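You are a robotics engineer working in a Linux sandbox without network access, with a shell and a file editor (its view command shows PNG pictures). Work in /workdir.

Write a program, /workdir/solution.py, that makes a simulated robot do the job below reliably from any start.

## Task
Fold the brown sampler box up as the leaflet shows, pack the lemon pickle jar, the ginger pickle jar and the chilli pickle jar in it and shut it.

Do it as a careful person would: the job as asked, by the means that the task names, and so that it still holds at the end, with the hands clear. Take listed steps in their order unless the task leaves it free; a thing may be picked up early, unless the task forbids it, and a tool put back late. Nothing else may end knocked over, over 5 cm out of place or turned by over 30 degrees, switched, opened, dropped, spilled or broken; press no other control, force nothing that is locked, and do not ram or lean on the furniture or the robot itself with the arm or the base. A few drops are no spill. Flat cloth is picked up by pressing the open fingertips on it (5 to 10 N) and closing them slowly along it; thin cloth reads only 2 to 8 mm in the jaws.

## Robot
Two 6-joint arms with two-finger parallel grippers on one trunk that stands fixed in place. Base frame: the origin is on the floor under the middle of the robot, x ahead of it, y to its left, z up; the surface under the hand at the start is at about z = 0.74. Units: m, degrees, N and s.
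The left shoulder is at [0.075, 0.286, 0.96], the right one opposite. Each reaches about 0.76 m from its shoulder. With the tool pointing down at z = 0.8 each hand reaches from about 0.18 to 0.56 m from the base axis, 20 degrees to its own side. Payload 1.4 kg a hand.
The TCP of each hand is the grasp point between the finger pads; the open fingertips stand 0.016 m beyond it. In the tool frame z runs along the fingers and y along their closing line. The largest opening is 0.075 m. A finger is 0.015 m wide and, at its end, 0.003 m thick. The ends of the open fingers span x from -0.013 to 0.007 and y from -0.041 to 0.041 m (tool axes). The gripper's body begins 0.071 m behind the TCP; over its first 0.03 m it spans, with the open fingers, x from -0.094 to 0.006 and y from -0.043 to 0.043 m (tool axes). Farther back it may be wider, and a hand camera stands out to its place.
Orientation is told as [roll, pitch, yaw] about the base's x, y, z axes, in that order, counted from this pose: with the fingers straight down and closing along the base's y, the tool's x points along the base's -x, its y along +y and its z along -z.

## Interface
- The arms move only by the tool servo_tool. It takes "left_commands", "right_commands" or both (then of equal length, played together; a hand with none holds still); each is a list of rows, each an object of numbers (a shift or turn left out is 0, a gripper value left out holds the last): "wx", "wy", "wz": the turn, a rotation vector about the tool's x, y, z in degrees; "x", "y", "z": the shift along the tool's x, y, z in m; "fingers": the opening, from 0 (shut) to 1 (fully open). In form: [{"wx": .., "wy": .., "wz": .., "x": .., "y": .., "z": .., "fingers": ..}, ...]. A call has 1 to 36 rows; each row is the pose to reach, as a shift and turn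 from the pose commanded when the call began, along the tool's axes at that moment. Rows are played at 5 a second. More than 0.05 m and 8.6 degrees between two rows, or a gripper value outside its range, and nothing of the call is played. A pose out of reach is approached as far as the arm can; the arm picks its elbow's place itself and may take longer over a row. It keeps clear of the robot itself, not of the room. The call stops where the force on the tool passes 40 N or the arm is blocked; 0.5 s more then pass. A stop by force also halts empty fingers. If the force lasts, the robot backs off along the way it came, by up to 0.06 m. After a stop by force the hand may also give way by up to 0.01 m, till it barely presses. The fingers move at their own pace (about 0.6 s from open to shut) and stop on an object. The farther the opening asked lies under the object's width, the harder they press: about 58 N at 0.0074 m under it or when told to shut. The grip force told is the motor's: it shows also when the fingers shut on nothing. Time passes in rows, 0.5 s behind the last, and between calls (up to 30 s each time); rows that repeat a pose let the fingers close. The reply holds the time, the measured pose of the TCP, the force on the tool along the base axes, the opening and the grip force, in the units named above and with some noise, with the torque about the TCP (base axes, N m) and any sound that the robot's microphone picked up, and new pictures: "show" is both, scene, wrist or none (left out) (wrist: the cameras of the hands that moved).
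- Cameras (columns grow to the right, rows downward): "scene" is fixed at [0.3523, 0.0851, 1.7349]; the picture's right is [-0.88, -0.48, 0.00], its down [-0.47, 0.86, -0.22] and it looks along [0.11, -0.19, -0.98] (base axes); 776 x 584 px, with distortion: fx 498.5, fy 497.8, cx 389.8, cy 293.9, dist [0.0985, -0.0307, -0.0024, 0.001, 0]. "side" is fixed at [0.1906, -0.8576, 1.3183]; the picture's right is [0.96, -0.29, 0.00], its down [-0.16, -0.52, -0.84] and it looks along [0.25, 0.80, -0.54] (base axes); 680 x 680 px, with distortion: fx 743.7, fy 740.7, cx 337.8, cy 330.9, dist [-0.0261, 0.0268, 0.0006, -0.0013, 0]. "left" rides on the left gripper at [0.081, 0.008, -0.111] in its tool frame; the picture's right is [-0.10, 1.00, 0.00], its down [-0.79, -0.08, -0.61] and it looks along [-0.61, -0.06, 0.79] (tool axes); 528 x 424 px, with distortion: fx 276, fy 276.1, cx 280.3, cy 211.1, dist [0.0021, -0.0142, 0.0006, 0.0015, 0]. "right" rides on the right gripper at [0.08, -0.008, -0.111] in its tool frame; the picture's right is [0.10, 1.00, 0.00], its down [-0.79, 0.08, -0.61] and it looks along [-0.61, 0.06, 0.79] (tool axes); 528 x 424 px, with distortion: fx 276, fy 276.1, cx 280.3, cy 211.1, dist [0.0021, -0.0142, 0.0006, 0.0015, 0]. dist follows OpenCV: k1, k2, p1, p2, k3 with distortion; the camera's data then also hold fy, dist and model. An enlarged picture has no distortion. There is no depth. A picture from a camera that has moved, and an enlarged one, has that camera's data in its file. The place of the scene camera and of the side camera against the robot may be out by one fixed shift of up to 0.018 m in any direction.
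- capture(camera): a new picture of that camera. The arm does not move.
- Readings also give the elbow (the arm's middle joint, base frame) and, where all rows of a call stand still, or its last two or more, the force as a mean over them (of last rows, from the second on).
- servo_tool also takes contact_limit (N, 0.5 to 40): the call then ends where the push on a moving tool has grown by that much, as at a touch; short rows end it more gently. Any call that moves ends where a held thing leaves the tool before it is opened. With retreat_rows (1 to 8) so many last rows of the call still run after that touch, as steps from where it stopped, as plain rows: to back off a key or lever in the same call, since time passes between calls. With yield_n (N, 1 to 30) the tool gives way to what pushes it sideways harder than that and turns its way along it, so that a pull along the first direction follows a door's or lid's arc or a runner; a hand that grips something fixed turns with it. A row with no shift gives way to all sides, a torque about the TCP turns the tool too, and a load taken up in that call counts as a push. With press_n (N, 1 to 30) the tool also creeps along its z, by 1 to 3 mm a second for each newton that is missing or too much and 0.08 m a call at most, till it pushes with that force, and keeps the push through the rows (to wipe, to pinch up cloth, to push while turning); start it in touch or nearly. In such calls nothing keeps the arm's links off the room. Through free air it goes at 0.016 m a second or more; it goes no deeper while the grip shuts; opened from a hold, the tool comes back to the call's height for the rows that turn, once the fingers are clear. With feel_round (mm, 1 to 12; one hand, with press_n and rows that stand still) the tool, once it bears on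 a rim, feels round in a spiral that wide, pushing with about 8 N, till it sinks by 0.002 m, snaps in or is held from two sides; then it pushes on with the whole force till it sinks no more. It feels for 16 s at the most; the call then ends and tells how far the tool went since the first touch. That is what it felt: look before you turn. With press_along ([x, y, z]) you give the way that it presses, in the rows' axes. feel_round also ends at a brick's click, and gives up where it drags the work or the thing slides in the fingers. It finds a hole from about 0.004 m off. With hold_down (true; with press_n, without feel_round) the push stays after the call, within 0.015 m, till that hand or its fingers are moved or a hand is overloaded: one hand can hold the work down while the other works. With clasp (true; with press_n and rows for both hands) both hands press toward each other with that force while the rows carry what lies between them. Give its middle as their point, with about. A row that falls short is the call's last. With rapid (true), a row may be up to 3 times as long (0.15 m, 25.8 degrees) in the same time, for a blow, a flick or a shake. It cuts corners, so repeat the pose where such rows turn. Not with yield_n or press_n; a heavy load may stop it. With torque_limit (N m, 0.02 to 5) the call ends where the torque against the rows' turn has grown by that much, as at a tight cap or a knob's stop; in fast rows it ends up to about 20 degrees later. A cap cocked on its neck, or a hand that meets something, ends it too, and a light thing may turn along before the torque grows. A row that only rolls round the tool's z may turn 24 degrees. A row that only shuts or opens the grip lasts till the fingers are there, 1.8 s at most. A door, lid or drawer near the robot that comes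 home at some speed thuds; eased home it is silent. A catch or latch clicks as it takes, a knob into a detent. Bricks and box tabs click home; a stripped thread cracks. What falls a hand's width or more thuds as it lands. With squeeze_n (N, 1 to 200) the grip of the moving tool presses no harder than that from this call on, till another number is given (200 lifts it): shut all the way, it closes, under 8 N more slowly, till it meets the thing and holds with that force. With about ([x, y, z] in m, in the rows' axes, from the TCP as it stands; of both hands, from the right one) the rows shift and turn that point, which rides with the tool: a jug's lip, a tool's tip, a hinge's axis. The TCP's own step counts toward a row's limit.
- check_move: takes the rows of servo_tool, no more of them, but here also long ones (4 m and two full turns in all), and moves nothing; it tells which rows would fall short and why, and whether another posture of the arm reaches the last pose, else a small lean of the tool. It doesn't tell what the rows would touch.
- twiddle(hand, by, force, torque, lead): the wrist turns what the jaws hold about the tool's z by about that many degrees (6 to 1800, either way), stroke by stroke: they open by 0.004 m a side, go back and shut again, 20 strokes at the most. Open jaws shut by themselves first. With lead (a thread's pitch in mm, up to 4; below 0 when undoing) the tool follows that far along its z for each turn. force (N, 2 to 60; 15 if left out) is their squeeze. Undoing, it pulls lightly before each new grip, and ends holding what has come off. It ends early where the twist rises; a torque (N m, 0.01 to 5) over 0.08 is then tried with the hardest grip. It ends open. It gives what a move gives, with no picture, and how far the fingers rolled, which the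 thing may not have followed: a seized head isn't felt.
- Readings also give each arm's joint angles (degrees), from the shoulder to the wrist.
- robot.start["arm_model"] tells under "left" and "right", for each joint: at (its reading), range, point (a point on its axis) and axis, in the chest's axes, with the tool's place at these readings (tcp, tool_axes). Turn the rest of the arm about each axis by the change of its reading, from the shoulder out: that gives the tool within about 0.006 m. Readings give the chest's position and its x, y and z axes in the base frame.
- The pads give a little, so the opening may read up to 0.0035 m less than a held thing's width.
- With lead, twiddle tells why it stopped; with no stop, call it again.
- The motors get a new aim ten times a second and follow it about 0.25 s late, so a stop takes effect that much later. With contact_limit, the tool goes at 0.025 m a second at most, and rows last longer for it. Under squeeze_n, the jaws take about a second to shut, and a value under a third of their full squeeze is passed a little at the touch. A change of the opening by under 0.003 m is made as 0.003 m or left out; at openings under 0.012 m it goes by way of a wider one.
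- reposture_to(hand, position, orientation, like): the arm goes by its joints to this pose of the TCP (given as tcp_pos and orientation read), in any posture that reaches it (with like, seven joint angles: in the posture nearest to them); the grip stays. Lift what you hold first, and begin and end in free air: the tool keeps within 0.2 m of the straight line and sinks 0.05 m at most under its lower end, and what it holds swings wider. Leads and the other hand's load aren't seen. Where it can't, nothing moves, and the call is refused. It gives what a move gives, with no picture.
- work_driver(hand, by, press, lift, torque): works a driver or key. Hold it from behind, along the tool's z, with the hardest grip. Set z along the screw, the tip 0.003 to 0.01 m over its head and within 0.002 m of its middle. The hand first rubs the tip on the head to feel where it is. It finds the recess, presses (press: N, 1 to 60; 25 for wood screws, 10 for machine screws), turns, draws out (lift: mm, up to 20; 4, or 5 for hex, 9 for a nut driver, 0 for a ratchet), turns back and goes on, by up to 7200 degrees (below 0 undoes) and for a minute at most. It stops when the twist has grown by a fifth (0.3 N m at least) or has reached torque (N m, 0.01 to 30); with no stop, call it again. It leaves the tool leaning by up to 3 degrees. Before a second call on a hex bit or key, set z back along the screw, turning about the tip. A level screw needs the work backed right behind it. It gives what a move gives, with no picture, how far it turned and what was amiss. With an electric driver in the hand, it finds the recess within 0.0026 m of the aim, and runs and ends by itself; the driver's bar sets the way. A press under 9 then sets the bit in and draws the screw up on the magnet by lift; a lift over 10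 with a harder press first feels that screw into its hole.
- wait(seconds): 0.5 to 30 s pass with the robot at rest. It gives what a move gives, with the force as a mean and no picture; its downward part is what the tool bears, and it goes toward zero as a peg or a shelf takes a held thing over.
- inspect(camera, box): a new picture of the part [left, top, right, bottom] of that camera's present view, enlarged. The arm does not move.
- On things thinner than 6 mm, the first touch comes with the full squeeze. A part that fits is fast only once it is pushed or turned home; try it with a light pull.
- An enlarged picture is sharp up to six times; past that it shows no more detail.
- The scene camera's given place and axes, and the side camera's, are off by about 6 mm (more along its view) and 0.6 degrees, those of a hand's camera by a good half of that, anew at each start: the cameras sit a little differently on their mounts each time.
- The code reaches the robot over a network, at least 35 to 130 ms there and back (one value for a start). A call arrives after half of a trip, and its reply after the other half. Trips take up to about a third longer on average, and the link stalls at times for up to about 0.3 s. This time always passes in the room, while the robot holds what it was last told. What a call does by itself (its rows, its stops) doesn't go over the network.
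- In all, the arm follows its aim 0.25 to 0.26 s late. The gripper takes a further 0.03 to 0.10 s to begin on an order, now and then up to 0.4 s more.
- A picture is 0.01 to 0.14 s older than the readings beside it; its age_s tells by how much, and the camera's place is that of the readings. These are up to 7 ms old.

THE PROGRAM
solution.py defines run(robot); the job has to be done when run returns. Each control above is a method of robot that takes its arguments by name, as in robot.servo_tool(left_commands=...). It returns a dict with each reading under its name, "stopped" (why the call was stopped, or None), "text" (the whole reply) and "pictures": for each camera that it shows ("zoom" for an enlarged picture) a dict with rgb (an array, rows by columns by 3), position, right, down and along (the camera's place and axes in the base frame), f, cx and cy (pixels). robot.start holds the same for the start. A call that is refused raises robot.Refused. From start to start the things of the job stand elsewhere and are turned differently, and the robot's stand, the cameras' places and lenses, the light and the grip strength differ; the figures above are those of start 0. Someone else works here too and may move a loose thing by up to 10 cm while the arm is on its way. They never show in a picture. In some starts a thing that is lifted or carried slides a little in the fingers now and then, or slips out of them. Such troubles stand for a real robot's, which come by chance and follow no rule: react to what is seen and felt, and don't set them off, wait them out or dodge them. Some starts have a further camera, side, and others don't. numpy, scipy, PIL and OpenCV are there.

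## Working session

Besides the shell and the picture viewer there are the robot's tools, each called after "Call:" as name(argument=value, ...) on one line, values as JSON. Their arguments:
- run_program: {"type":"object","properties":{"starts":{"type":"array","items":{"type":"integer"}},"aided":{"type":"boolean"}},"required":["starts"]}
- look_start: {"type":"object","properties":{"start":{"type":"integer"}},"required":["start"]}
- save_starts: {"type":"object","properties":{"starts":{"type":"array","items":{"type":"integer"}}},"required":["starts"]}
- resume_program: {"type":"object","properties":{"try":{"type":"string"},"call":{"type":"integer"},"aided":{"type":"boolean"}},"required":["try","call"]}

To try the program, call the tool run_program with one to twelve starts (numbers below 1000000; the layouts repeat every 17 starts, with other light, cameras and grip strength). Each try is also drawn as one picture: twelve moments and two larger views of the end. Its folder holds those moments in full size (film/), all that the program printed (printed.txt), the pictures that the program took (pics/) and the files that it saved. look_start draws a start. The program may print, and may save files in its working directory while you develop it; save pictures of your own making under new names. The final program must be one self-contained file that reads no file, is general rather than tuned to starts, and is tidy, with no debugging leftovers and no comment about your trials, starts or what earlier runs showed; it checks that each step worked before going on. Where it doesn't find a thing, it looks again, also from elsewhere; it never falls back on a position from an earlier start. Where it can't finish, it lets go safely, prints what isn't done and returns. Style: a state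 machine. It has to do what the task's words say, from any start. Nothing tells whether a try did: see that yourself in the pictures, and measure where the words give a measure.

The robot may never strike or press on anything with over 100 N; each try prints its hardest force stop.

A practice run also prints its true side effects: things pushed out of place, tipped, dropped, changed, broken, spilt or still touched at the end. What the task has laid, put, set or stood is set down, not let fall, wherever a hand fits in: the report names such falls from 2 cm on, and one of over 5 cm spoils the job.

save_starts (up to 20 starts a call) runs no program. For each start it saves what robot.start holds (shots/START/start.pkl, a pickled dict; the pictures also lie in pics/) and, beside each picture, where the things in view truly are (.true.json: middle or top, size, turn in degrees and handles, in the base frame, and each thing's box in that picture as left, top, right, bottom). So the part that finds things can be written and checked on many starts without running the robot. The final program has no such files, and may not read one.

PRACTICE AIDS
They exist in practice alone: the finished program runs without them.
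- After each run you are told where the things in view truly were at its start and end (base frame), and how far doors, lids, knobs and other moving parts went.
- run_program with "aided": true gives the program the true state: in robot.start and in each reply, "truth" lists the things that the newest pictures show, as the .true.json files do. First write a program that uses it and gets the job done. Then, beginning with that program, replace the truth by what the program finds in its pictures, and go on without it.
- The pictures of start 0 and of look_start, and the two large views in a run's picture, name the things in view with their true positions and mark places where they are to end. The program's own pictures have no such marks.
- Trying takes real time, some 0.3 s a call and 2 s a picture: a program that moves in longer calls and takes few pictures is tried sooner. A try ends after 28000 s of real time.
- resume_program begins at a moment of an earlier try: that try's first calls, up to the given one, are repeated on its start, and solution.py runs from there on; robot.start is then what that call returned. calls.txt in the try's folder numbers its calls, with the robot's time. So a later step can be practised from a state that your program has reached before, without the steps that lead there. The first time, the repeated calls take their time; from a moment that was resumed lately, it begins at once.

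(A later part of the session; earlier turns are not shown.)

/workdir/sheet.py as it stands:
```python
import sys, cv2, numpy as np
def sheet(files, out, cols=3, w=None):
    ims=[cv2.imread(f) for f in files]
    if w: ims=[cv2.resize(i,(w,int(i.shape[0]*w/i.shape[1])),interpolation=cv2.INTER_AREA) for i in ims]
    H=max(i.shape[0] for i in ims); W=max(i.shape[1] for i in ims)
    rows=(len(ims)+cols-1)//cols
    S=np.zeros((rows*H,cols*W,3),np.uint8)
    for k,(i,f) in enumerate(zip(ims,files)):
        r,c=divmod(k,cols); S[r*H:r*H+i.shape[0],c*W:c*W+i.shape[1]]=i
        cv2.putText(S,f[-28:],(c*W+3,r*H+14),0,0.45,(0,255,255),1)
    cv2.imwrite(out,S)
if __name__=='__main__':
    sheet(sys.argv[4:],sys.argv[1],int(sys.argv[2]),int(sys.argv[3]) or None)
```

Call:
run_program(starts=[220,213,206,215,218,219,205,216], aided=true)

```text
start 220: the program ran to its end; ended at 757 s after 358 calls; force stops 1, the hardest at 40 N; side effects: sampler front is still touched; sampler inner is still touched; picture: runs/123_start220/film.png
truly, at the start (base frame, m): brown sampler box middle [0.338, -0.038, 0.741], turned 142.0 degrees; lemon pickle jar middle [0.453, 0.157, 0.76], turned 134.0 degrees; brown sampler box inside top [0.337, -0.039, 0.743], turned 142.0 degrees; ginger pickle jar middle [0.55, 0.144, 0.76], turned -141.0 degrees; chilli pickle jar middle [0.661, 0.144, 0.76], turned -177.0 degrees; brown sampler box right front ear middle [0.325, 0.116, 0.741], turned to -0.0 degrees (shut 90.0, open 0.0); brown sampler box back wall middle [0.269, -0.125, 0.741], turned to -0.0 degrees (shut 90.0, open 0.0); brown sampler box inner wall middle [0.441, 0.093, 0.741], turned to 0.0 degrees (shut 90.0, open 0.0); brown sampler box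 wall top middle [0.424, 0.072, 0.741], turned to -0.0 degrees (shut 90.0, open 0.0); brown sampler box right back ear middle [0.186, -0.059, 0.741], turned to 0.0 degrees (shut 90.0, open 0.0); brown sampler box front wall middle [0.407, 0.05, 0.741], turned to -0.0 degrees (shut 90.0, open 0.0); brown sampler box right side middle [0.255, 0.028, 0.741], turned to 0.0 degrees (shut 90.0, open 0.0); brown sampler box left back ear middle [0.353, -0.19, 0.741], turned to 0.0 degrees (shut 90.0, open 0.0); brown sampler box lid middle [0.203, -0.208, 0.741], turned to 0.0 degrees (shut 90.0, open 0.0); brown sampler box left side middle [0.421, -0.103, 0.741], turned to 0.0 degrees (shut 90.0, open 0.0); brown sampler box right lid wing middle [0.126, -0.151, 0.741], turned to 0.0 degrees (shut 90.0, open 0.0)
truly, at the end (base frame, m): brown sampler box middle [0.39, -0.022, 0.742], turned 164.0 degrees; lemon pickle jar middle [0.543, 0.215, 0.76], turned 143.0 degrees; brown sampler box inside top [0.389, -0.024, 0.743], turned 164.0 degrees; ginger pickle jar middle [0.55, 0.144, 0.76], turned -141.0 degrees; chilli pickle jar middle [0.661, 0.144, 0.76], turned -177.0 degrees; brown sampler box front wall middle [0.413, 0.061, 0.766], turned to 90.0 degrees (shut 90.0, open 0.0); brown sampler box inner wall middle [0.411, 0.055, 0.768], turned to 105.5 degrees (shut 90.0, open 0.0); brown sampler box wall top middle [0.412, 0.058, 0.791], turned to 74.8 degrees (shut 90.0, open 0.0); brown sampler box right front ear middle [0.361, 0.072, 0.767], turned to 89.6 degrees (shut 90.0, open 0.0); brown sampler box left front ear middle [0.463, 0.044, 0.767], turned to 89.6 degrees (shut 90.0, open 0.0); brown sampler box lid flap middle [0.328, -0.24, 0.902], turned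 to 50.7 degrees (shut 90.0, open 0.0); brown sampler box right side middle [0.311, 0.0, 0.766], turned to 88.6 degrees (shut 90.0, open 0.0); brown sampler box left side middle [0.469, -0.045, 0.766], turned to 88.6 degrees (shut 90.0, open 0.0); brown sampler box right lid wing middle [0.271, -0.165, 0.831], turned to 95.6 degrees (shut 90.0, open 0.0); brown sampler box right back ear middle [0.314, -0.089, 0.767], turned to 88.0 degrees (shut 90.0, open 0.0); brown sampler box lid middle [0.34, -0.198, 0.817], turned to 41.9 degrees (shut 90.0, open 0.0)
truly, parts that move: brown sampler box right front ear turns from 90 (shut) to 0 (open) degrees: -0 at the start, -14.9 to 89.8 on the way, 89.6 at the end; brown sampler box back wall turns from 90 (shut) to 0 (open) degrees: -0 at the start, -1.7 to 29.1 on the way, 11.7 at the end; brown sampler box inner wall turns from 90 (shut) to 0 (open) degrees: 0 at the start, 0 to 109.5 on the way, 105.5 at the end; brown sampler box wall top turns from 90 (shut) to 0 (open) degrees: -0 at the start, -0.3 to 79.9 on the way, 74.8 at the end; brown sampler box right back ear turns from 90 (shut) to 0 (open) degrees: 0 at the start, -15.4 to 93.2 on the way, 88 at the end; brown sampler box front wall turns from 90 (shut) to 0 (open) degrees: -0 at the start, -0.1 to 90.4 on the way, 90 at the end; brown sampler box right side turns from 90 (shut) to 0 (open) degrees: 0 at the start, 0 to 143.3 on the way, 88.6 at the end; brown sampler box left back ear turns from 90 (shut) to 0 (open) degrees: 0 at the start, -19.5 to 93.2 on the way, 88.2 at the end

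start 213: the program ran to its end; ended at 753 s after 329 calls; force stops 0; side effects: none; picture: runs/123_start213/film.png
truly, at the start (base frame, m): brown sampler box middle [0.344, -0.137, 0.741], turned 161.0 degrees; lemon pickle jar middle [0.504, 0.153, 0.76], turned 147.0 degrees; brown sampler box inside top [0.344, -0.138, 0.743], turned 161.0 degrees; ginger pickle jar middle [0.608, -0.008, 0.76], turned 120.0 degrees; chilli pickle jar middle [0.573, 0.207, 0.76], turned 24.0 degrees; brown sampler box right side middle [0.244, -0.102, 0.741], turned to 0.0 degrees (shut 90.0, open 0.0); brown sampler box back wall middle [0.308, -0.242, 0.741], turned to -0.0 degrees (shut 90.0, open 0.0); brown sampler box right back ear middle [0.208, -0.207, 0.741], turned to 0.0 degrees (shut 90.0, open 0.0); brown sampler box front wall middle [0.381, -0.032, 0.741], turned to -0.0 degrees (shut 90.0, open 0.0); brown sampler box left side middle [0.445, -0.172, 0.741], turned to 0.0 degrees (shut 90.0, open 0.0); brown sampler box right front ear middle [0.281, 0.004, 0.741], turned to -0.0 degrees (shut 90.0, open 0.0); brown sampler box wall top middle [0.39, -0.005, 0.741], turned to -0.0 degrees (shut 90.0, open 0.0); brown sampler box left back ear middle [0.408, -0.276, 0.741], turned to 0.0 degrees (shut 90.0, open 0.0); brown sampler box inner wall middle [0.399, 0.021, 0.741], turned to 0.0 degrees (shut 90.0, open 0.0); brown sampler box left front ear middle [0.482, -0.065, 0.741], turned to -0.0 degrees (shut 90.0, open 0.0); brown sampler box lid middle [0.273, -0.342, 0.741], turned to 0.0 degrees (shut 90.0, open 0.0)
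truly, at the end (base frame, m): brown sampler box middle [0.398, -0.018, 0.741], turned 167.0 degrees; lemon pickle jar middle [0.443, -0.005, 0.763], turned 161.0 degrees; brown sampler box inside top [0.398, -0.019, 0.743], turned 167.0 degrees; ginger pickle jar middle [0.386, 0.012, 0.763], turned 145.0 degrees; chilli pickle jar middle [0.394, -0.055, 0.763], turned 31.0 degrees; brown sampler box right front ear middle [0.367, 0.076, 0.766], turned to 89.6 degrees (shut 90.0, open 0.0); brown sampler box wall top middle [0.418, 0.064, 0.791], turned to 75.7 degrees (shut 90.0, open 0.0); brown sampler box front wall middle [0.419, 0.067, 0.766], turned to 89.6 degrees (shut 90.0, open 0.0); brown sampler box inner wall middle [0.417, 0.06, 0.768], turned to 103.2 degrees (shut 90.0, open 0.0); brown sampler box lid flap middle [0.416, 0.056, 0.764], turned to 85.0 degrees (shut 90.0, open 0.0); brown sampler box right side middle [0.319, 0.001, 0.766], turned to 89.7 degrees (shut 90.0, open 0.0); brown sampler box right lid wing middle [0.324, -0.004, 0.768], turned to 93.6 degrees (shut 90.0, open 0.0); brown sampler box left front ear middle [0.469, 0.051, 0.766], turned to 89.6 degrees (shut 90.0, open 0.0); brown sampler box lid middle [0.397, -0.024, 0.787], turned to 94.7 degrees (shut 90.0, open 0.0); leaflet middle [0.617, -0.374, 0.873], turned -149.0 degrees; brown sampler box back wall middle [0.378, -0.103, 0.766], turned to 87.6 degrees (shut 90.0, open 0.0)
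truly, parts that move: brown sampler box right side turns from 90 (shut) to 0 (open) degrees: 0 at the start, 0 to 143.6 on the way, 89.7 at the end; brown sampler box back wall turns from 90 (shut) to 0 (open) degrees: -0 at the start, -1.7 to 90.6 on the way, 87.6 at the end; brown sampler box right back ear turns from 90 (shut) to 0 (open) degrees: 0 at the start, -16.8 to 116.3 on the way, 89.7 at the end; brown sampler box front wall turns from 90 (shut) to 0 (open) degrees: -0 at the start, -0.1 to 90.5 on the way, 89.6 at the end; brown sampler box left side turns from 90 (shut) to 0 (open) degrees: 0 at the start, 0 to 143.7 on the way, 89.7 at the end; brown sampler box right front ear turns from 90 (shut) to 0 (open) degrees: -0 at the start, -16.4 to 90.7 on the way, 89.6 at the end; brown sampler box wall top turns from 90 (shut) to 0 (open) degrees: -0 at the start, -0.4 to 80.9 on the way, 75.7 at the end; brown sampler box left back ear turns from 90 (shut) to 0 (open) degrees: 0 at the start, -17.2 to 93.7 on the way, 89.7 at the end

start 206: the program ran to its end; ended at 780 s after 355 calls; force stops 0; side effects: none; picture: runs/123_start206/film.png
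truly, at the start (base frame, m): brown sampler box middle [0.342, -0.08, 0.741], turned 158.0 degrees; lemon pickle jar middle [0.546, 0.018, 0.76], turned -157.0 degrees; brown sampler box inside top [0.342, -0.082, 0.743], turned 158.0 degrees; ginger pickle jar middle [0.542, 0.15, 0.76], turned 4.0 degrees; chilli pickle jar middle [0.601, -0.056, 0.76], turned 177.0 degrees; brown sampler box back wall middle [0.302, -0.184, 0.741], turned to -0.0 degrees (shut 90.0, open 0.0); brown sampler box left back ear middle [0.4, -0.222, 0.741], turned to 0.0 degrees (shut 90.0, open 0.0); brown sampler box left side middle [0.441, -0.119, 0.741], turned to 0.0 degrees (shut 90.0, open 0.0); brown sampler box right front ear middle [0.285, 0.063, 0.741], turned to -0.0 degrees (shut 90.0, open 0.0); brown sampler box lid middle [0.263, -0.283, 0.741], turned to 0.0 degrees (shut 90.0, open 0.0); brown sampler box left lid wing middle [0.351, -0.321, 0.741], turned to 0.0 degrees (shut 90.0, open 0.0); brown sampler box inner wall middle [0.404, 0.075, 0.741], turned to 0.0 degrees (shut 90.0, open 0.0); brown sampler box wall top middle [0.394, 0.049, 0.741], turned to -0.0 degrees (shut 90.0, open 0.0); brown sampler box front wall middle [0.383, 0.023, 0.741], turned to -0.0 degrees (shut 90.0, open 0.0); brown sampler box right back ear middle [0.203, -0.145, 0.741], turned to 0.0 degrees (shut 90.0, open 0.0); brown sampler box right side middle [0.244, -0.042, 0.741], turned to 0.0 degrees (shut 90.0, open 0.0)
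truly, at the end (base frame, m): brown sampler box middle [0.398, -0.04, 0.741], turned 169.0 degrees; lemon pickle jar middle [0.444, -0.025, 0.763], turned -130.0 degrees; brown sampler box inside top [0.397, -0.042, 0.743], turned 169.0 degrees; ginger pickle jar middle [0.399, -0.079, 0.763], turned 19.0 degrees; chilli pickle jar middle [0.379, -0.024, 0.763], turned 139.0 degrees; brown sampler box lid flap middle [0.354, -0.261, 0.897], turned to 60.7 degrees (shut 90.0, open 0.0); leaflet middle [0.474, -0.437, 0.873], turned -123.0 degrees; brown sampler box right lid wing middle [0.289, -0.193, 0.828], turned to 90.8 degrees (shut 90.0, open 0.0); brown sampler box lid middle [0.362, -0.221, 0.814], turned to 44.9 degrees (shut 90.0, open 0.0); brown sampler box left lid wing middle [0.438, -0.222, 0.828], turned to 94.6 degrees (shut 90.0, open 0.0); brown sampler box right front ear middle [0.362, 0.052, 0.767], turned to 89.6 degrees (shut 90.0, open 0.0); brown sampler box wall top middle [0.414, 0.042, 0.791], turned to 77.3 degrees (shut 90.0, open 0.0); brown sampler box front wall middle [0.415, 0.045, 0.766], turned to 89.6 degrees (shut 90.0, open 0.0); brown sampler box inner wall middle [0.413, 0.038, 0.768], turned to 101.7 degrees (shut 90.0, open 0.0); brown sampler box right side middle [0.317, -0.024, 0.766], turned to 88.7 degrees (shut 90.0, open 0.0); brown sampler box left front ear middle [0.466, 0.031, 0.767], turned to 89.6 degrees (shut 90.0, open 0.0)
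truly, parts that move: brown sampler box back wall turns from 90 (shut) to 0 (open) degrees: -0 at the start, -1.7 to 29.3 on the way, 13.7 at the end; brown sampler box left back ear turns from 90 (shut) to 0 (open) degrees: 0 at the start, -16.4 to 96.8 on the way, 91.2 at the end; brown sampler box left side turns from 90 (shut) to 0 (open) degrees: 0 at the start, 0 to 143.4 on the way, 88.7 at the end; brown sampler box right front ear turns from 90 (shut) to 0 (open) degrees: -0 at the start, -18.1 to 89.9 on the way, 89.6 at the end; brown sampler box lid turns from 90 (shut) to 0 (open) degrees: 0 at the start, -2.8 to 61.6 on the way, 44.9 at the end; brown sampler box left lid wing turns from 90 (shut) to 0 (open) degrees: 0 at the start, -0.4 to 172 on the way, 94.6 at the end; brown sampler box inner wall turns from 90 (shut) to 0 (open) degrees: 0 at the start, -0.1 to 107.1 on the way, 101.7 at the end; brown sampler box wall top turns from 90 (shut) to 0 (open) degrees: -0 at the start, -0.4 to 83.5 on the way, 77.3 at the end

start 215: the program ran to its end; ended at 758 s after 331 calls; force stops 0; side effects: none; picture: runs/123_start215/film.png
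truly, at the start (base frame, m): brown sampler box middle [0.409, -0.085, 0.741], turned 140.0 degrees; lemon pickle jar middle [0.552, 0.082, 0.76], turned 103.0 degrees; brown sampler box inside top [0.408, -0.086, 0.743], turned 140.0 degrees; ginger pickle jar middle [0.499, 0.156, 0.76], turned -120.0 degrees; chilli pickle jar middle [0.634, 0.183, 0.76], turned 136.0 degrees; brown sampler box right front ear middle [0.4, 0.069, 0.741], turned to -0.0 degrees (shut 90.0, open 0.0); brown sampler box back wall middle [0.337, -0.17, 0.741], turned to -0.0 degrees (shut 90.0, open 0.0); brown sampler box right back ear middle [0.256, -0.102, 0.741], turned to 0.0 degrees (shut 90.0, open 0.0); brown sampler box right side middle [0.327, -0.017, 0.741], turned to 0.0 degrees (shut 90.0, open 0.0); brown sampler box right lid wing middle [0.193, -0.192, 0.741], turned to 0.0 degrees (shut 90.0, open 0.0); brown sampler box lid middle [0.269, -0.251, 0.741], turned to 0.0 degrees (shut 90.0, open 0.0); brown sampler box left back ear middle [0.419, -0.238, 0.741], turned to 0.0 degrees (shut 90.0, open 0.0); brown sampler box left side middle [0.49, -0.153, 0.741], turned to 0.0 degrees (shut 90.0, open 0.0); brown sampler box inner wall middle [0.516, 0.043, 0.741], turned to 0.0 degrees (shut 90.0, open 0.0); brown sampler box wall top middle [0.498, 0.022, 0.741], turned to -0.0 degrees (shut 90.0, open 0.0); brown sampler box front wall middle [0.48, 0.0, 0.741], turned to -0.0 degrees (shut 90.0, open 0.0)
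truly, at the end (base frame, m): brown sampler box middle [0.398, -0.02, 0.741], turned 166.0 degrees; lemon pickle jar middle [0.444, -0.007, 0.763], turned 122.0 degrees; brown sampler box inside top [0.398, -0.021, 0.743], turned 166.0 degrees; ginger pickle jar middle [0.397, -0.058, 0.763], turned -107.0 degrees; chilli pickle jar middle [0.39, 0.009, 0.763], turned 142.0 degrees; brown sampler box right front ear middle [0.368, 0.074, 0.766], turned to 89.6 degrees (shut 90.0, open 0.0); brown sampler box wall top middle [0.419, 0.061, 0.79], turned to 91.8 degrees (shut 90.0, open 0.0); brown sampler box front wall middle [0.42, 0.064, 0.766], turned to 89.4 degrees (shut 90.0, open 0.0); brown sampler box inner wall middle [0.418, 0.057, 0.766], turned to 87.4 degrees (shut 90.0, open 0.0); brown sampler box lid flap middle [0.417, 0.053, 0.767], turned to 86.0 degrees (shut 90.0, open 0.0); brown sampler box right side middle [0.319, 0.001, 0.766], turned to 89.6 degrees (shut 90.0, open 0.0); brown sampler box right lid wing middle [0.324, -0.005, 0.77], turned to 93.7 degrees (shut 90.0, open 0.0); brown sampler box left front ear middle [0.47, 0.048, 0.766], turned to 89.6 degrees (shut 90.0, open 0.0); brown sampler box lid middle [0.396, -0.027, 0.789], turned to 93.7 degrees (shut 90.0, open 0.0); brown sampler box back wall middle [0.376, -0.105, 0.766], turned to 87.5 degrees (shut 90.0, open 0.0); leaflet middle [0.622, -0.316, 0.873], turned -154.0 degrees
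truly, parts that move: brown sampler box right front ear turns from 90 (shut) to 0 (open) degrees: -0 at the start, -14 to 90.5 on the way, 89.6 at the end; brown sampler box back wall turns from 90 (shut) to 0 (open) degrees: -0 at the start, -1.7 to 90.5 on the way, 87.5 at the end; brown sampler box right back ear turns from 90 (shut) to 0 (open) degrees: 0 at the start, -14.3 to 113.5 on the way, 89.4 at the end; brown sampler box right side turns from 90 (shut) to 0 (open) degrees: 0 at the start, 0 to 142.9 on the way, 89.6 at the end; brown sampler box right lid wing turns from 90 (shut) to 0 (open) degrees: 0 at the start, 0 to 172 on the way, 93.7 at the end; brown sampler box lid turns from 90 (shut) to 0 (open) degrees: 0 at the start, -2.9 to 94.7 on the way, 93.7 at the end; brown sampler box left back ear turns from 90 (shut) to 0 (open) degrees: 0 at the start, -19.9 to 91.6 on the way, 89.6 at the end; brown sampler box left side turns from 90 (shut) to 0 (open) degrees: 0 at the start, 0 to 144.8 on the way, 89.6 at the end

start 218: the program ran to its end; ended at 830 s after 371 calls; force stops 1, the hardest at 40 N; side effects: none; picture: runs/123_start218/film.png
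truly, at the start (base frame, m): brown sampler box middle [0.38, -0.14, 0.741], turned 120.0 degrees; lemon pickle jar middle [0.677, 0.054, 0.76], turned 36.0 degrees; brown sampler box inside top [0.378, -0.141, 0.743], turned 120.0 degrees; ginger pickle jar middle [0.641, -0.028, 0.76], turned 103.0 degrees; chilli pickle jar middle [0.518, 0.064, 0.76], turned -40.0 degrees; brown sampler box back wall middle [0.283, -0.196, 0.741], turned to -0.0 degrees (shut 90.0, open 0.0); brown sampler box right front ear middle [0.424, 0.008, 0.741], turned to -0.0 degrees (shut 90.0, open 0.0); brown sampler box right side middle [0.326, -0.048, 0.741], turned to 0.0 degrees (shut 90.0, open 0.0); brown sampler box right back ear middle [0.231, -0.103, 0.741], turned to 0.0 degrees (shut 90.0, open 0.0); brown sampler box lid middle [0.191, -0.249, 0.741], turned to 0.0 degrees (shut 90.0, open 0.0); brown sampler box left back ear middle [0.337, -0.287, 0.741], turned to 0.0 degrees (shut 90.0, open 0.0); brown sampler box right lid wing middle [0.141, -0.167, 0.741], turned to 0.0 degrees (shut 90.0, open 0.0); brown sampler box left side middle [0.433, -0.232, 0.741], turned to 0.0 degrees (shut 90.0, open 0.0); brown sampler box left lid wing middle [0.237, -0.333, 0.741], turned to 0.0 degrees (shut 90.0, open 0.0); brown sampler box front wall middle [0.476, -0.084, 0.741], turned to -0.0 degrees (shut 90.0, open 0.0); brown sampler box wall top middle [0.5, -0.07, 0.741], turned to -0.0 degrees (shut 90.0, open 0.0)
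truly, at the end (base frame, m): brown sampler box middle [0.404, -0.021, 0.741], turned 170.0 degrees; lemon pickle jar middle [0.399, -0.057, 0.763], turned 59.0 degrees; brown sampler box inside top [0.403, -0.022, 0.743], turned 170.0 degrees; ginger pickle jar middle [0.389, 0.01, 0.763], turned 157.0 degrees; chilli pickle jar middle [0.449, -0.005, 0.763], turned -14.0 degrees; leaflet middle [0.459, -0.459, 0.873], turned -141.0 degrees; brown sampler box right front ear middle [0.367, 0.071, 0.766], turned to 89.6 degrees (shut 90.0, open 0.0); brown sampler box wall top middle [0.418, 0.062, 0.791], turned to 84.1 degrees (shut 90.0, open 0.0); brown sampler box front wall middle [0.419, 0.065, 0.766], turned to 89.4 degrees (shut 90.0, open 0.0); brown sampler box inner wall middle [0.418, 0.058, 0.767], turned to 95.0 degrees (shut 90.0, open 0.0); brown sampler box lid flap middle [0.417, 0.053, 0.764], turned to 85.0 degrees (shut 90.0, open 0.0); brown sampler box right side middle [0.323, -0.006, 0.766], turned to 89.7 degrees (shut 90.0, open 0.0); brown sampler box right lid wing middle [0.328, -0.012, 0.768], turned to 92.4 degrees (shut 90.0, open 0.0); brown sampler box left front ear middle [0.47, 0.052, 0.766], turned to 89.6 degrees (shut 90.0, open 0.0); brown sampler box lid middle [0.402, -0.028, 0.787], turned to 94.7 degrees (shut 90.0, open 0.0); brown sampler box right back ear middle [0.336, -0.093, 0.766], turned to 89.4 degrees (shut 90.0, open 0.0)
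truly, parts that move: brown sampler box back wall turns from 90 (shut) to 0 (open) degrees: -0 at the start, -1.7 to 90.6 on the way, 87.5 at the end; brown sampler box right front ear turns from 90 (shut) to 0 (open) degrees: -0 at the start, -17.2 to 90.2 on the way, 89.6 at the end; brown sampler box right side turns from 90 (shut) to 0 (open) degrees: 0 at the start, 0 to 143.9 on the way, 89.7 at the end; brown sampler box right back ear turns from 90 (shut) to 0 (open) degrees: 0 at the start, -17.5 to 93.1 on the way, 89.4 at the end; brown sampler box lid turns from 90 (shut) to 0 (open) degrees: 0 at the start, -2.9 to 94.7 on the way, 94.7 at the end; brown sampler box left back ear turns from 90 (shut) to 0 (open) degrees: 0 at the start, -14.6 to 94.1 on the way, 89.7 at the end; brown sampler box right lid wing turns from 90 (shut) to 0 (open) degrees: 0 at the start, -0.6 to 172 on the way, 92.4 at the end; brown sampler box left side turns from 90 (shut) to 0 (open) degrees: 0 at the start, 0 to 143 on the way, 89.7 at the end

start 219: the program ran to its end; ended at 909 s after 426 calls; force stops 0; side effects: none; picture: runs/123_start219/film.png
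truly, at the start (base frame, m): brown sampler box middle [0.335, -0.186, 0.741], turned 141.0 degrees; lemon pickle jar middle [0.423, 0.05, 0.76], turned 86.0 degrees; brown sampler box inside top [0.334, -0.188, 0.743], turned 141.0 degrees; ginger pickle jar middle [0.6, -0.047, 0.76], turned -135.0 degrees; chilli pickle jar middle [0.476, 0.117, 0.76], turned -77.0 degrees; brown sampler box right front ear middle [0.322, -0.032, 0.741], turned to -0.0 degrees (shut 90.0, open 0.0); brown sampler box back wall middle [0.265, -0.273, 0.741], turned to -0.0 degrees (shut 90.0, open 0.0); brown sampler box right side middle [0.252, -0.12, 0.741], turned to 0.0 degrees (shut 90.0, open 0.0); brown sampler box left side middle [0.418, -0.252, 0.741], turned to 0.0 degrees (shut 90.0, open 0.0); brown sampler box left back ear middle [0.349, -0.339, 0.741], turned to 0.0 degrees (shut 90.0, open 0.0); brown sampler box right back ear middle [0.183, -0.207, 0.741], turned to 0.0 degrees (shut 90.0, open 0.0); brown sampler box wall top middle [0.421, -0.077, 0.741], turned to -0.0 degrees (shut 90.0, open 0.0); brown sampler box inner wall middle [0.438, -0.056, 0.741], turned to 0.0 degrees (shut 90.0, open 0.0); brown sampler box front wall middle [0.404, -0.099, 0.741], turned to -0.0 degrees (shut 90.0, open 0.0); brown sampler box lid middle [0.199, -0.356, 0.741], turned to 0.0 degrees (shut 90.0, open 0.0); brown sampler box left lid wing middle [0.272, -0.419, 0.741], turned to 0.0 degrees (shut 90.0, open 0.0)
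truly, at the end (base frame, m): brown sampler box middle [0.409, -0.003, 0.741], turned 163.0 degrees; lemon pickle jar middle [0.402, -0.041, 0.763], turned 113.0 degrees; brown sampler box inside top [0.409, -0.004, 0.743], turned 163.0 degrees; ginger pickle jar middle [0.398, 0.027, 0.763], turned -168.0 degrees; chilli pickle jar middle [0.455, 0.006, 0.763], turned -36.0 degrees; brown sampler box wall top middle [0.434, 0.077, 0.791], turned to 76.4 degrees (shut 90.0, open 0.0); brown sampler box front wall middle [0.435, 0.08, 0.766], turned to 89.6 degrees (shut 90.0, open 0.0); brown sampler box inner wall middle [0.433, 0.073, 0.768], turned to 102.5 degrees (shut 90.0, open 0.0); brown sampler box left front ear middle [0.484, 0.061, 0.767], turned to 89.6 degrees (shut 90.0, open 0.0); brown sampler box right side middle [0.331, 0.022, 0.766], turned to 88.9 degrees (shut 90.0, open 0.0); brown sampler box left side middle [0.488, -0.027, 0.766], turned to 88.9 degrees (shut 90.0, open 0.0); brown sampler box lid flap middle [0.399, -0.038, 0.939], turned to 49.3 degrees (shut 90.0, open 0.0); brown sampler box right lid wing middle [0.316, -0.044, 0.852], turned to 90.0 degrees (shut 90.0, open 0.0); brown sampler box left lid wing middle [0.462, -0.089, 0.852], turned to 93.3 degrees (shut 90.0, open 0.0); brown sampler box lid middle [0.384, -0.085, 0.856], turned to 58.8 degrees (shut 90.0, open 0.0); brown sampler box right back ear middle [0.332, -0.067, 0.766], turned to 88.0 degrees (shut 90.0, open 0.0)
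truly, parts that move: brown sampler box right front ear turns from 90 (shut) to 0 (open) degrees: -0 at the start, -18.3 to 89.9 on the way, 89.6 at the end; brown sampler box back wall turns from 90 (shut) to 0 (open) degrees: -0 at the start, -1.7 to 90.6 on the way, 61 at the end; brown sampler box right side turns from 90 (shut) to 0 (open) degrees: 0 at the start, 0 to 144.3 on the way, 88.9 at the end; brown sampler box left side turns from 90 (shut) to 0 (open) degrees: 0 at the start, 0 to 143.4 on the way, 88.9 at the end; brown sampler box left back ear turns from 90 (shut) to 0 (open) degrees: 0 at the start, -16.3 to 91.8 on the way, 88.2 at the end; brown sampler box right back ear turns from 90 (shut) to 0 (open) degrees: 0 at the start, -18.7 to 99.8 on the way, 88 at the end; brown sampler box wall top turns from 90 (shut) to 0 (open) degrees: -0 at the start, -0.4 to 82.1 on the way, 76.4 at the end; brown sampler box inner wall turns from 90 (shut) to 0 (open) degrees: 0 at the start, 0 to 108.6 on the way, 102.5 at the end

start 205: the program ran to its end; ended at 889 s after 392 calls; force stops 0; side effects: none; picture: runs/123_start205/film.png
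truly, at the start (base frame, m): brown sampler box middle [0.375, -0.111, 0.741], turned 131.0 degrees; lemon pickle jar middle [0.384, 0.126, 0.76], turned 47.0 degrees; brown sampler box inside top [0.373, -0.112, 0.743], turned 131.0 degrees; ginger pickle jar middle [0.573, 0.031, 0.76], turned 177.0 degrees; chilli pickle jar middle [0.47, 0.093, 0.76], turned 175.0 degrees; brown sampler box right front ear middle [0.39, 0.043, 0.741], turned to 0.0 degrees (shut 90.0, open 0.0); brown sampler box right side middle [0.305, -0.03, 0.741], turned to 0.0 degrees (shut 90.0, open 0.0); brown sampler box back wall middle [0.291, -0.183, 0.741], turned to -0.0 degrees (shut 90.0, open 0.0); brown sampler box right back ear middle [0.222, -0.103, 0.741], turned to 0.0 degrees (shut 90.0, open 0.0); brown sampler box left back ear middle [0.36, -0.263, 0.741], turned to 0.0 degrees (shut 90.0, open 0.0); brown sampler box lid middle [0.21, -0.253, 0.741], turned to 0.0 degrees (shut 90.0, open 0.0); brown sampler box front wall middle [0.459, -0.038, 0.741], turned to -0.0 degrees (shut 90.0, open 0.0); brown sampler box wall top middle [0.48, -0.02, 0.741], turned to -0.0 degrees (shut 90.0, open 0.0); brown sampler box left side middle [0.444, -0.191, 0.741], turned to 0.0 degrees (shut 90.0, open 0.0); brown sampler box right lid wing middle [0.145, -0.182, 0.742], turned to 0.0 degrees (shut 90.0, open 0.0); brown sampler box inner wall middle [0.501, -0.002, 0.741], turned to -0.0 degrees (shut 90.0, open 0.0)
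truly, at the end (base frame, m): brown sampler box middle [0.405, -0.01, 0.741], turned 167.0 degrees; lemon pickle jar middle [0.39, 0.019, 0.763], turned 96.0 degrees; brown sampler box inside top [0.404, -0.012, 0.743], turned 167.0 degrees; ginger pickle jar middle [0.45, 0.002, 0.763], turned -159.0 degrees; chilli pickle jar middle [0.403, -0.049, 0.763], turned -137.0 degrees; brown sampler box right front ear middle [0.373, 0.083, 0.766], turned to 89.6 degrees (shut 90.0, open 0.0); brown sampler box wall top middle [0.424, 0.071, 0.79], turned to 92.2 degrees (shut 90.0, open 0.0); brown sampler box front wall middle [0.424, 0.074, 0.766], turned to 89.4 degrees (shut 90.0, open 0.0); brown sampler box inner wall middle [0.423, 0.067, 0.766], turned to 87.1 degrees (shut 90.0, open 0.0); brown sampler box lid flap middle [0.422, 0.063, 0.767], turned to 85.9 degrees (shut 90.0, open 0.0); brown sampler box right side middle [0.325, 0.008, 0.766], turned to 89.7 degrees (shut 90.0, open 0.0); brown sampler box right lid wing middle [0.33, 0.003, 0.77], turned to 93.5 degrees (shut 90.0, open 0.0); brown sampler box left front ear middle [0.475, 0.059, 0.766], turned to 89.6 degrees (shut 90.0, open 0.0); brown sampler box lid middle [0.403, -0.017, 0.789], turned to 93.6 degrees (shut 90.0, open 0.0); leaflet middle [0.629, -0.409, 0.873], turned -145.0 degrees; brown sampler box back wall middle [0.385, -0.096, 0.766], turned to 87.5 degrees (shut 90.0, open 0.0)
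truly, parts that move: brown sampler box right front ear turns from 90 (shut) to 0 (open) degrees: 0 at the start, -16.4 to 90 on the way, 89.6 at the end; brown sampler box right side turns from 90 (shut) to 0 (open) degrees: 0 at the start, 0 to 143.6 on the way, 89.7 at the end; brown sampler box back wall turns from 90 (shut) to 0 (open) degrees: -0 at the start, -1.7 to 90.7 on the way, 87.5 at the end; brown sampler box right back ear turns from 90 (shut) to 0 (open) degrees: 0 at the start, -16.8 to 104.4 on the way, 89.4 at the end; brown sampler box left back ear turns from 90 (shut) to 0 (open) degrees: 0 at the start, -18.8 to 94.8 on the way, 89.4 at the end; brown sampler box lid turns from 90 (shut) to 0 (open) degrees: 0 at the start, -2.8 to 94.7 on the way, 93.6 at the end; brown sampler box front wall turns from 90 (shut) to 0 (open) degrees: -0 at the start, -0.1 to 90.5 on the way, 89.4 at the end; brown sampler box wall top turns from 90 (shut) to 0 (open) degrees: -0 at the start, -0.4 to 92.4 on the way, 92.2 at the end

start 216: the program ran to its end; ended at 764 s after 338 calls; force stops 0; side effects: none; picture: runs/123_start216/film.png
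truly, at the start (base frame, m): brown sampler box middle [0.327, -0.128, 0.741], turned 125.0 degrees; lemon pickle jar middle [0.685, 0.043, 0.76], turned 141.0 degrees; brown sampler box inside top [0.326, -0.129, 0.743], turned 125.0 degrees; ginger pickle jar middle [0.528, 0.029, 0.76], turned 2.0 degrees; chilli pickle jar middle [0.493, 0.122, 0.76], turned 64.0 degrees; brown sampler box right front ear middle [0.359, 0.023, 0.741], turned to -0.0 degrees (shut 90.0, open 0.0); brown sampler box right side middle [0.266, -0.041, 0.741], turned to -0.0 degrees (shut 90.0, open 0.0); brown sampler box back wall middle [0.236, -0.192, 0.741], turned to -0.0 degrees (shut 90.0, open 0.0); brown sampler box left side middle [0.388, -0.215, 0.741], turned to 0.0 degrees (shut 90.0, open 0.0); brown sampler box front wall middle [0.418, -0.064, 0.741], turned to -0.0 degrees (shut 90.0, open 0.0); brown sampler box right back ear middle [0.176, -0.104, 0.741], turned to 0.0 degrees (shut 90.0, open 0.0); brown sampler box wall top middle [0.441, -0.048, 0.741], turned to -0.0 degrees (shut 90.0, open 0.0); brown sampler box left back ear middle [0.297, -0.278, 0.741], turned to 0.0 degrees (shut 90.0, open 0.0); brown sampler box inner wall middle [0.464, -0.032, 0.741], turned to 0.0 degrees (shut 90.0, open 0.0); brown sampler box left front ear middle [0.48, -0.15, 0.741], turned to -0.0 degrees (shut 90.0, open 0.0); brown sampler box lid middle [0.149, -0.252, 0.741], turned to 0.0 degrees (shut 90.0, open 0.0)
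truly, at the end (base frame, m): brown sampler box middle [0.397, -0.019, 0.741], turned 166.0 degrees; lemon pickle jar middle [0.382, 0.013, 0.763], turned 161.0 degrees; brown sampler box inside top [0.397, -0.02, 0.743], turned 166.0 degrees; ginger pickle jar middle [0.441, -0.008, 0.763], turned 28.0 degrees; chilli pickle jar middle [0.393, -0.057, 0.763], turned 81.0 degrees; brown sampler box right front ear middle [0.367, 0.075, 0.766], turned to 89.6 degrees (shut 90.0, open 0.0); leaflet middle [0.539, -0.413, 0.873], turned -129.0 degrees; brown sampler box wall top middle [0.417, 0.062, 0.791], turned to 76.1 degrees (shut 90.0, open 0.0); brown sampler box front wall middle [0.418, 0.065, 0.766], turned to 89.6 degrees (shut 90.0, open 0.0); brown sampler box inner wall middle [0.416, 0.059, 0.768], turned to 102.8 degrees (shut 90.0, open 0.0); brown sampler box lid flap middle [0.415, 0.054, 0.764], turned to 85.0 degrees (shut 90.0, open 0.0); brown sampler box right side middle [0.318, 0.001, 0.766], turned to 89.7 degrees (shut 90.0, open 0.0); brown sampler box right lid wing middle [0.323, -0.005, 0.768], turned to 93.8 degrees (shut 90.0, open 0.0); brown sampler box left front ear middle [0.468, 0.05, 0.766], turned to 89.6 degrees (shut 90.0, open 0.0); brown sampler box lid middle [0.395, -0.026, 0.787], turned to 94.7 degrees (shut 90.0, open 0.0); brown sampler box back wall middle [0.376, -0.104, 0.766], turned to 87.6 degrees (shut 90.0, open 0.0)
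truly, parts that move: brown sampler box right front ear turns from 90 (shut) to 0 (open) degrees: -0 at the start, -15.9 to 90 on the way, 89.6 at the end; brown sampler box right side turns from 90 (shut) to 0 (open) degrees: -0 at the start, -0 to 143.4 on the way, 89.7 at the end; brown sampler box back wall turns from 90 (shut) to 0 (open) degrees: -0 at the start, -1.7 to 90.6 on the way, 87.6 at the end; brown sampler box left side turns from 90 (shut) to 0 (open) degrees: 0 at the start, 0 to 143.7 on the way, 89.7 at the end; brown sampler box front wall turns from 90 (shut) to 0 (open) degrees: -0 at the start, -0 to 90.5 on the way, 89.6 at the end; brown sampler box right back ear turns from 90 (shut) to 0 (open) degrees: 0 at the start, -16.4 to 112.4 on the way, 89.4 at the end; brown sampler box wall top turns from 90 (shut) to 0 (open) degrees: -0 at the start, -0.3 to 81.5 on the way, 76.1 at the end; brown sampler box left back ear turns from 90 (shut) to 0 (open) degrees: 0 at the start, -17.1 to 91.4 on the way, 89.4 at the end
```

```bash
cd /workdir && python3 br.py | cut -c1-230
```

```text
## 123_start205 L1 su0 ct18 ct53 c c c p b82 c c c c p b124 be129 fe148 ro172 lo201 bw209 cl220 wi234 fl273 pa288 pa305 pa321 pa337 ll340 REC354 ct365 ll365 tf376 pl381 in388 ['END call 392 t889 cpu204']
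   ! leaflet [ 580. -332.  -55.]
   ! squeeze_wing:2104 stopped in row 12 (right hand): the held thing left the tool
   ! squeeze_wing:2104 stopped in row 12 (right hand): the held thing left the tool
  a128 R approach<lower_lid:2189 0:10.2/0.98 fla=69-0
  a129 LS lower_lid:2198 0:16.6/0.79 [bac 83] [lid 64] bac=86-3 lid=68-4 fla=68-20 box(399 -23 77 t0) err(-2 3 -0.1)
TROUBLE the wings did not go in [('lower_lid', 2199)]
  a131-133 
The box is folded, packed and shut.
## 123_start206 L2 su0 ct18 ct40 c c c p b74 c c c p b108 be113 fe133 ro156 lo182 bw190 cl201 wi215 fl254 pa271 pa288 pa304 pa320 ll323 REC332 pl344 in351 ['END call 355 t780 cpu162']
   ! leaflet [ 382. -377.  -34.]
   ! claw_wall:1774 stopped in row 15 (right hand): the held thing left the tool
   ! claw_wall:1776 stopped in row 4 (right hand): the held thing left the tool
   ! pinch_wall:1786 stopped in row 6 (right hand): the held thing left the tool
   ! squeeze_wing:2104 stopped in row 12 (right hand): the held thing left the tool
   ! squeeze_wing:2104 stopped in row 2 (right hand): the held thing left the tool
  a120 R approach<lower_lid:2189 0:10.4/0.96 fla=68+1 Fwi=95-1 box(399 -39 80 t0)
   ! lower_lid:2190 the right forearm leant on something, up to 14 N | stopped in row 4 (right hand): the arm was blocked
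TROUBLE stopped in row 4 (right hand): the arm was blocked; the commanded pose is now the measured one [('lower_lid', 2190), ('go', 1175)]
  a121-123  bac=13-4 lid=48-5
   ! free_hand:2260 the right forearm leant on something, up to 4 N
The box is folded, packed and shut.
## 123_start213 L9 su0 ct18 ct30 c c c p b59 c c c p b92 be97 fe116 ro140 lo166 bw176 cl187 wi201 fl237 pa251 pa267 pa283 pa299 ll302 tf313 pl318 in325 ['END call 329 t753 cpu164']
   ! leaflet [ 568. -293.  -59.]
The box is folded, packed and shut.
## 123_start215 L11 su0 ct18 ct30 c c c p b61 c c c p b94 be99 fe118 ro142 lo168 bw178 cl189 wi203 fl239 pa253 pa269 pa285 pa301 ll304 tf315 pl320 in327 ['END call 331 t758 cpu165']
   ! leaflet [ 550. -242.  -61.]
   ! claw_wall:1776 stopped in row 7 (right hand): the held thing left the tool
The box is folded, packed and shut.
## 123_start216 L12 su0 ct18 ct40 c c c p b69 c c c p b103 be108 fe128 ro151 lo177 bw185 cl196 wi210 fl245 pa259 pa276 pa292 pa308 ll311 tf322 pl327 in334 ['END call 338 t764 cpu166']
   ! leaflet [ 469. -353.  -38.]
   ! pinch_wall:1786 stopped in row 6 (right hand): the held thing left the tool
The box is folded, packed and shut.
## 123_start218 L14 su0 ct18 ct30 c REC41 ct55 c c c c p b95 c c c p b128 be133 fe153 ro176 lo205 bw213 cl224 wi238 fl275 pa289 pa306 pa322 pa341 ll344 tf355 pl360 in367 ['END call 371 t830 cpu169']
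   ! leaflet [ 400. -386.  -51.]
   ! claw_wall:1774 stopped in row 1 (right hand): the force on the tool passed its limit at 40 N
TROUBLE stopped in row 1 (right hand): the force on the tool passed its limit at 40 N (the readings are from after the stop); the commanded pose is now the measured one [('claw_wall', 1774), ('go', 1175)]
  a12-14  err(4 0 -0.3)
   ! claw_wall:1776 stopped in row 4 (right hand): the held thing left the tool
   ! squeeze_wing:2104 stopped in row 12 (right hand): the held thing left the tool
   ! travel<approach:1276 the right forearm leant on something, up to 6 N
   ! lower_lid:2190 the right forearm leant on something, up to 8 N
The box is folded, packed and shut.
## 123_start219 L15 su0 ct19 ct53 c c c p b82 c c c c p b125 be130 fe150 ro173 lo199 bw207 cl218 wi232 fl268 pa284 pa301 pa317 pa333 ll336 tf347 REC355 ct366 ll366 tf377 REC381 ct394 ll394 tf405 REC409 ct422 ll422 ['END call 426 t
   ! leaflet [ 406. -428.  -35.]
   ! squeeze_wing:2104 stopped in row 13 (right hand): the held thing left the tool
   ! flap:2130 right hand OOR: row 22 (row 22: the arm would meet the robot's body; short by 0.005 m and 2.0 degrees)
  a132 LS tuck_flap:2217 0:25.4/0.67 [bac 61] [lid 53] [fla 70] bac=56+5 lid=58-5 fla=49+21 FBea=88-0 Fwi=93-5 Nwi=90+6 box(397 -24 72 t0)
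TROUBLE the flap did not go in [('tuck_flap', 2218)]
  a134-136 
   ! tuck_flap:2211 the left forearm leant on something, up to 15 N | stopped in row 3 (left hand): the arm was blocked
TROUBLE stopped in row 3 (left hand): the arm was blocked; the commanded pose is now the measured one [('tuck_flap', 2211), ('go', 1175)]
  a143-145  err(-1 -0 0.3)
   ! free_hand:2260 the left forearm leant on something, up to 4 N
   ! free_hand:2260 the left forearm leant on something, up to 21 N | stopped in row 1 (left hand): the arm was blocked (forearm on something outside)
   ! free_hand:2260 the left forearm leant on something, up to 15 N | stopped in row 2 (left hand): the arm was blocked
   ! travel<rest:1199 the left forearm leant on something, up to 5 N
   ! travel<rest:1199 the left forearm leant on something, up to 4 N
   ! lower_lid:2196 the left forearm leant on something, up to 12 N
   ! tuck_flap:2211 the left forearm leant on something, up to 28 N | stopped in row 3 (left hand): the arm was blocked
TROUBLE stopped in row 3 (left hand): the arm was blocked; the commanded pose is now the measured one [('tuck_flap', 2211), ('go', 1175)]
  a152-154 
   ! free_hand:2260 the left forearm leant on something, up to 6 N
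   ! free_hand:2260 the left forearm leant on something, up to 7 N
   ! free_hand:2260 the left forearm leant on something, up to 7 N
   ! free_hand:2260 the left forearm leant on something, up to 10 N
   ! free_hand:2260 the left forearm leant on something, up to 26 N | stopped in row 1 (left hand): the arm was blocked
   ! free_hand:2260 the left forearm leant on something, up to 27 N | stopped in row 2 (left hand): the arm was blocked
   ! travel<rest:1199 the left forearm leant on something, up to 6 N
   ! travel<rest:1199 the left forearm leant on something, up to 5 N
   ! travel<recover:2280 the left forearm leant on something, up to 15 N
   ! travel<approach:1276 the left forearm leant on something, up to 26 N | stopped in row 2 (left hand): the arm was blocked
TROUBLE stopped in row 2 (left hand): the arm was blocked; the commanded pose is now the measured one [('lower_lid', 2185), ('approach', 1276), ('travel', 1191), ('go', 1175)]
  a157-159  NBea=88+12
## 123_start220 L16 su0 ct18 ct30 c REC43 ct57 c c p b78 c c c c p b128 be133 fe153 ro176 lo202 bw212 cl223 wi238 fl282 REC294 ct312 fl313 REC324 ct342 fl343 ['END call 357 t756 cpu164']
   ! leaflet [ 547. -233.  -55.]
   ! claw_wall:1777 stopped in row 2 (right hand): the force on the tool passed its limit at 40 N
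TROUBLE stopped in row 2 (right hand): the force on the tool passed its limit at 40 N (the readings are from after the stop); the commanded pose is now the measured one [('claw_wall', 1777), ('go', 1175)]
  a12-14  Fwa=26-26 box(336 -47 52 t0) err(6 13 -0.2)
   ! claw_wall:1776 stopped in row 4 (right hand): the held thing left the tool
  a106 R approach<flap:2126 0:13.2/0.93 inn=104-3 Nwi=96-5
   ! flap:2130 right hand OOR: row 21 (row 21: the arm would meet the robot's body; short by 0.01 m and 4.0 degrees)
TROUBLE a pose is out of reach [('flap', 2130), ('go', 1175)]
  a107-109  lid=33+20 fla=113-126
  a117 SL carry<flap:2124 0:19.5/0.54 15:19.6/0.54 box(389 -22 74 t0)
   ! travel<approach:1276 right hand OOR: row 7 (row 7: the arm would meet the robot's body; short by 0.011 m and 4.0 degrees)
TROUBLE a pose is out of reach [('flap', 2126), ('approach', 1276), ('travel', 1191), ('go', 1175)]
  a119-121  lid=42+20
   ! travel<approach:1276 right hand OOR: row 7 (row 7: the arm would meet the robot's body; short by 0.003 m and 1.0 degrees)
   ! flap:2127 right hand OOR: row 1 (row 1: the arm would meet the robot's body; short by 0.023 m and 1.0 degrees)
TROUBLE a pose is out of reach [('flap', 2127), ('go', 1175)]
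  a134-136 
23:55
```

```bash
cd /workdir && sed -n '/== lower_lid/,$p' runs/123_start206/log.txt | cut -c1-200; grep -A30 "^32[3-9] \|^33" runs/123_start206/trace.txt | head -14 | cut -c1-120; python3 sheet.py v/a.png 4 400 runs/123_start206/a12[0-9].png runs/123_start206/a13[0-1].png
```

```text
== lower_lid call 323 t710 cpu148
  a120 R approach<lower_lid:2189 0:10.4/0.96 fla=68+1 Fwi=95-1 box(399 -39 80 t0)
   ! lower_lid:2190 the right forearm leant on something, up to 14 N | stopped in row 4 (right hand): the arm was blocked
TROUBLE stopped in row 4 (right hand): the arm was blocked; the commanded pose is now the measured one [('lower_lid', 2190), ('go', 1175)]
  a121-123  bac=13-4 lid=48-5
lower_lid: stopped in row 4 (right hand): the arm was blocked; the commanded pose is now the measured one
== recover call 332 t721 cpu149
   ! free_hand:2260 the right forearm leant on something, up to 4 N
  a124 LS recover:2281 0:16.2/0.58 15:16.8/0.60 [bac 93] [lid 88] [fla 87] fla=68+20 FBea=89-2
== press_lid call 344 t738 cpu158
  a126 R approach<press_lid:2232 0:13.0/0.94 bac=14+78 FBea=94-8 NBea=95-7
== inspect call 351 t771 cpu158
  a127 LS inspect:2241 0:9.3/0.69 [bac 92] [lid 87] [fla 88] fla=61+27 FBea=91-4 NBea=92-4 err(3 1 0.2)
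The box is folded, packed and shut.
END call 355 t780 cpu162
324 travel<approach:1276 l tip[127.  -1.  80.] F[-0.  5.  2.] |5| w0.0 g40
326 lower_lid:2186 l tip[88. -1. 43.] F[2. 3. 2.] |4| w0.0 g40
327 travel<approach:1276 r tip[-254.    3.   70.] F[-3. -2. -2.] |4| w74.8 g0
329 lower_lid:2190 r tip[-202.    2.   60.] F[-0. -1. -0.] |1| w74.8 g0
333 free_hand:2260 r tip[-202.    1.   60.] F[1. 0. 0.] |1| w74.8 g0
334 free_hand:2260 r tip[-230.    5.   73.] F[-2. -1. -1.] |2| w74.8 g0
335 free_hand:2260 r tip[-230.    4.  123.] F[-0.  0. -3.] |3| w74.8 g0
336 free_hand:2260 l tip[91. -3. 42.] F[0. 2. 1.] |2| w0.0 g40
337 free_hand:2260 l tip[108.   7.  64.] F[-1. -1. -3.] |3| w0.0 g40
338 free_hand:2260 l tip[108.   8. 113.] F[ 0.  1. -2.] |3| w0.0 g40
339 travel<rest:1199 r tip[-405.   55.  209.] F[ 2.  3. -1.] |3| w74.8 g0
341 travel<rest:1199 l tip[274. 183. 210.] F[-1. -1. -2.] |2| w0.0 g40
342 travel<recover:2280 l tip[142.   0. 105.] F[-0.  4.  1.] |4| w60.0 g0
345 travel<rest:1199 l tip[276. 183. 211.] F[-1. -2. -0.] |3| w60.0 g0[ WARN:0@0.077] global loadsave.cpp:275 findDecoder imread_('runs/123_start206/a13[0-1].png'): can't open/read file: check file path/integrity
Traceback (most recent call last):
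  File "/workdir/sheet.py", line 13, in <module>
    sheet(sys.argv[4:],sys.argv[1],int(sys.argv[2]),int(sys.argv[3]) or None)
    ~~~~~^^^^^^^^^^^^^^^^^^^^^^^^^^^^^^^^^^^^^^^^^^^^^^^^^^^^^^^^^^^^^^^^^^^^
  File "/workdir/sheet.py", line 4, in sheet
    if w: ims=[cv2.resize(i,(w,int(i.shape[0]*w/i.shape[1])),interpolation=cv2.INTER_AREA) for i in ims]
                                   ^^^^^^^
AttributeError: 'NoneType' object has no attribute 'shape'
```

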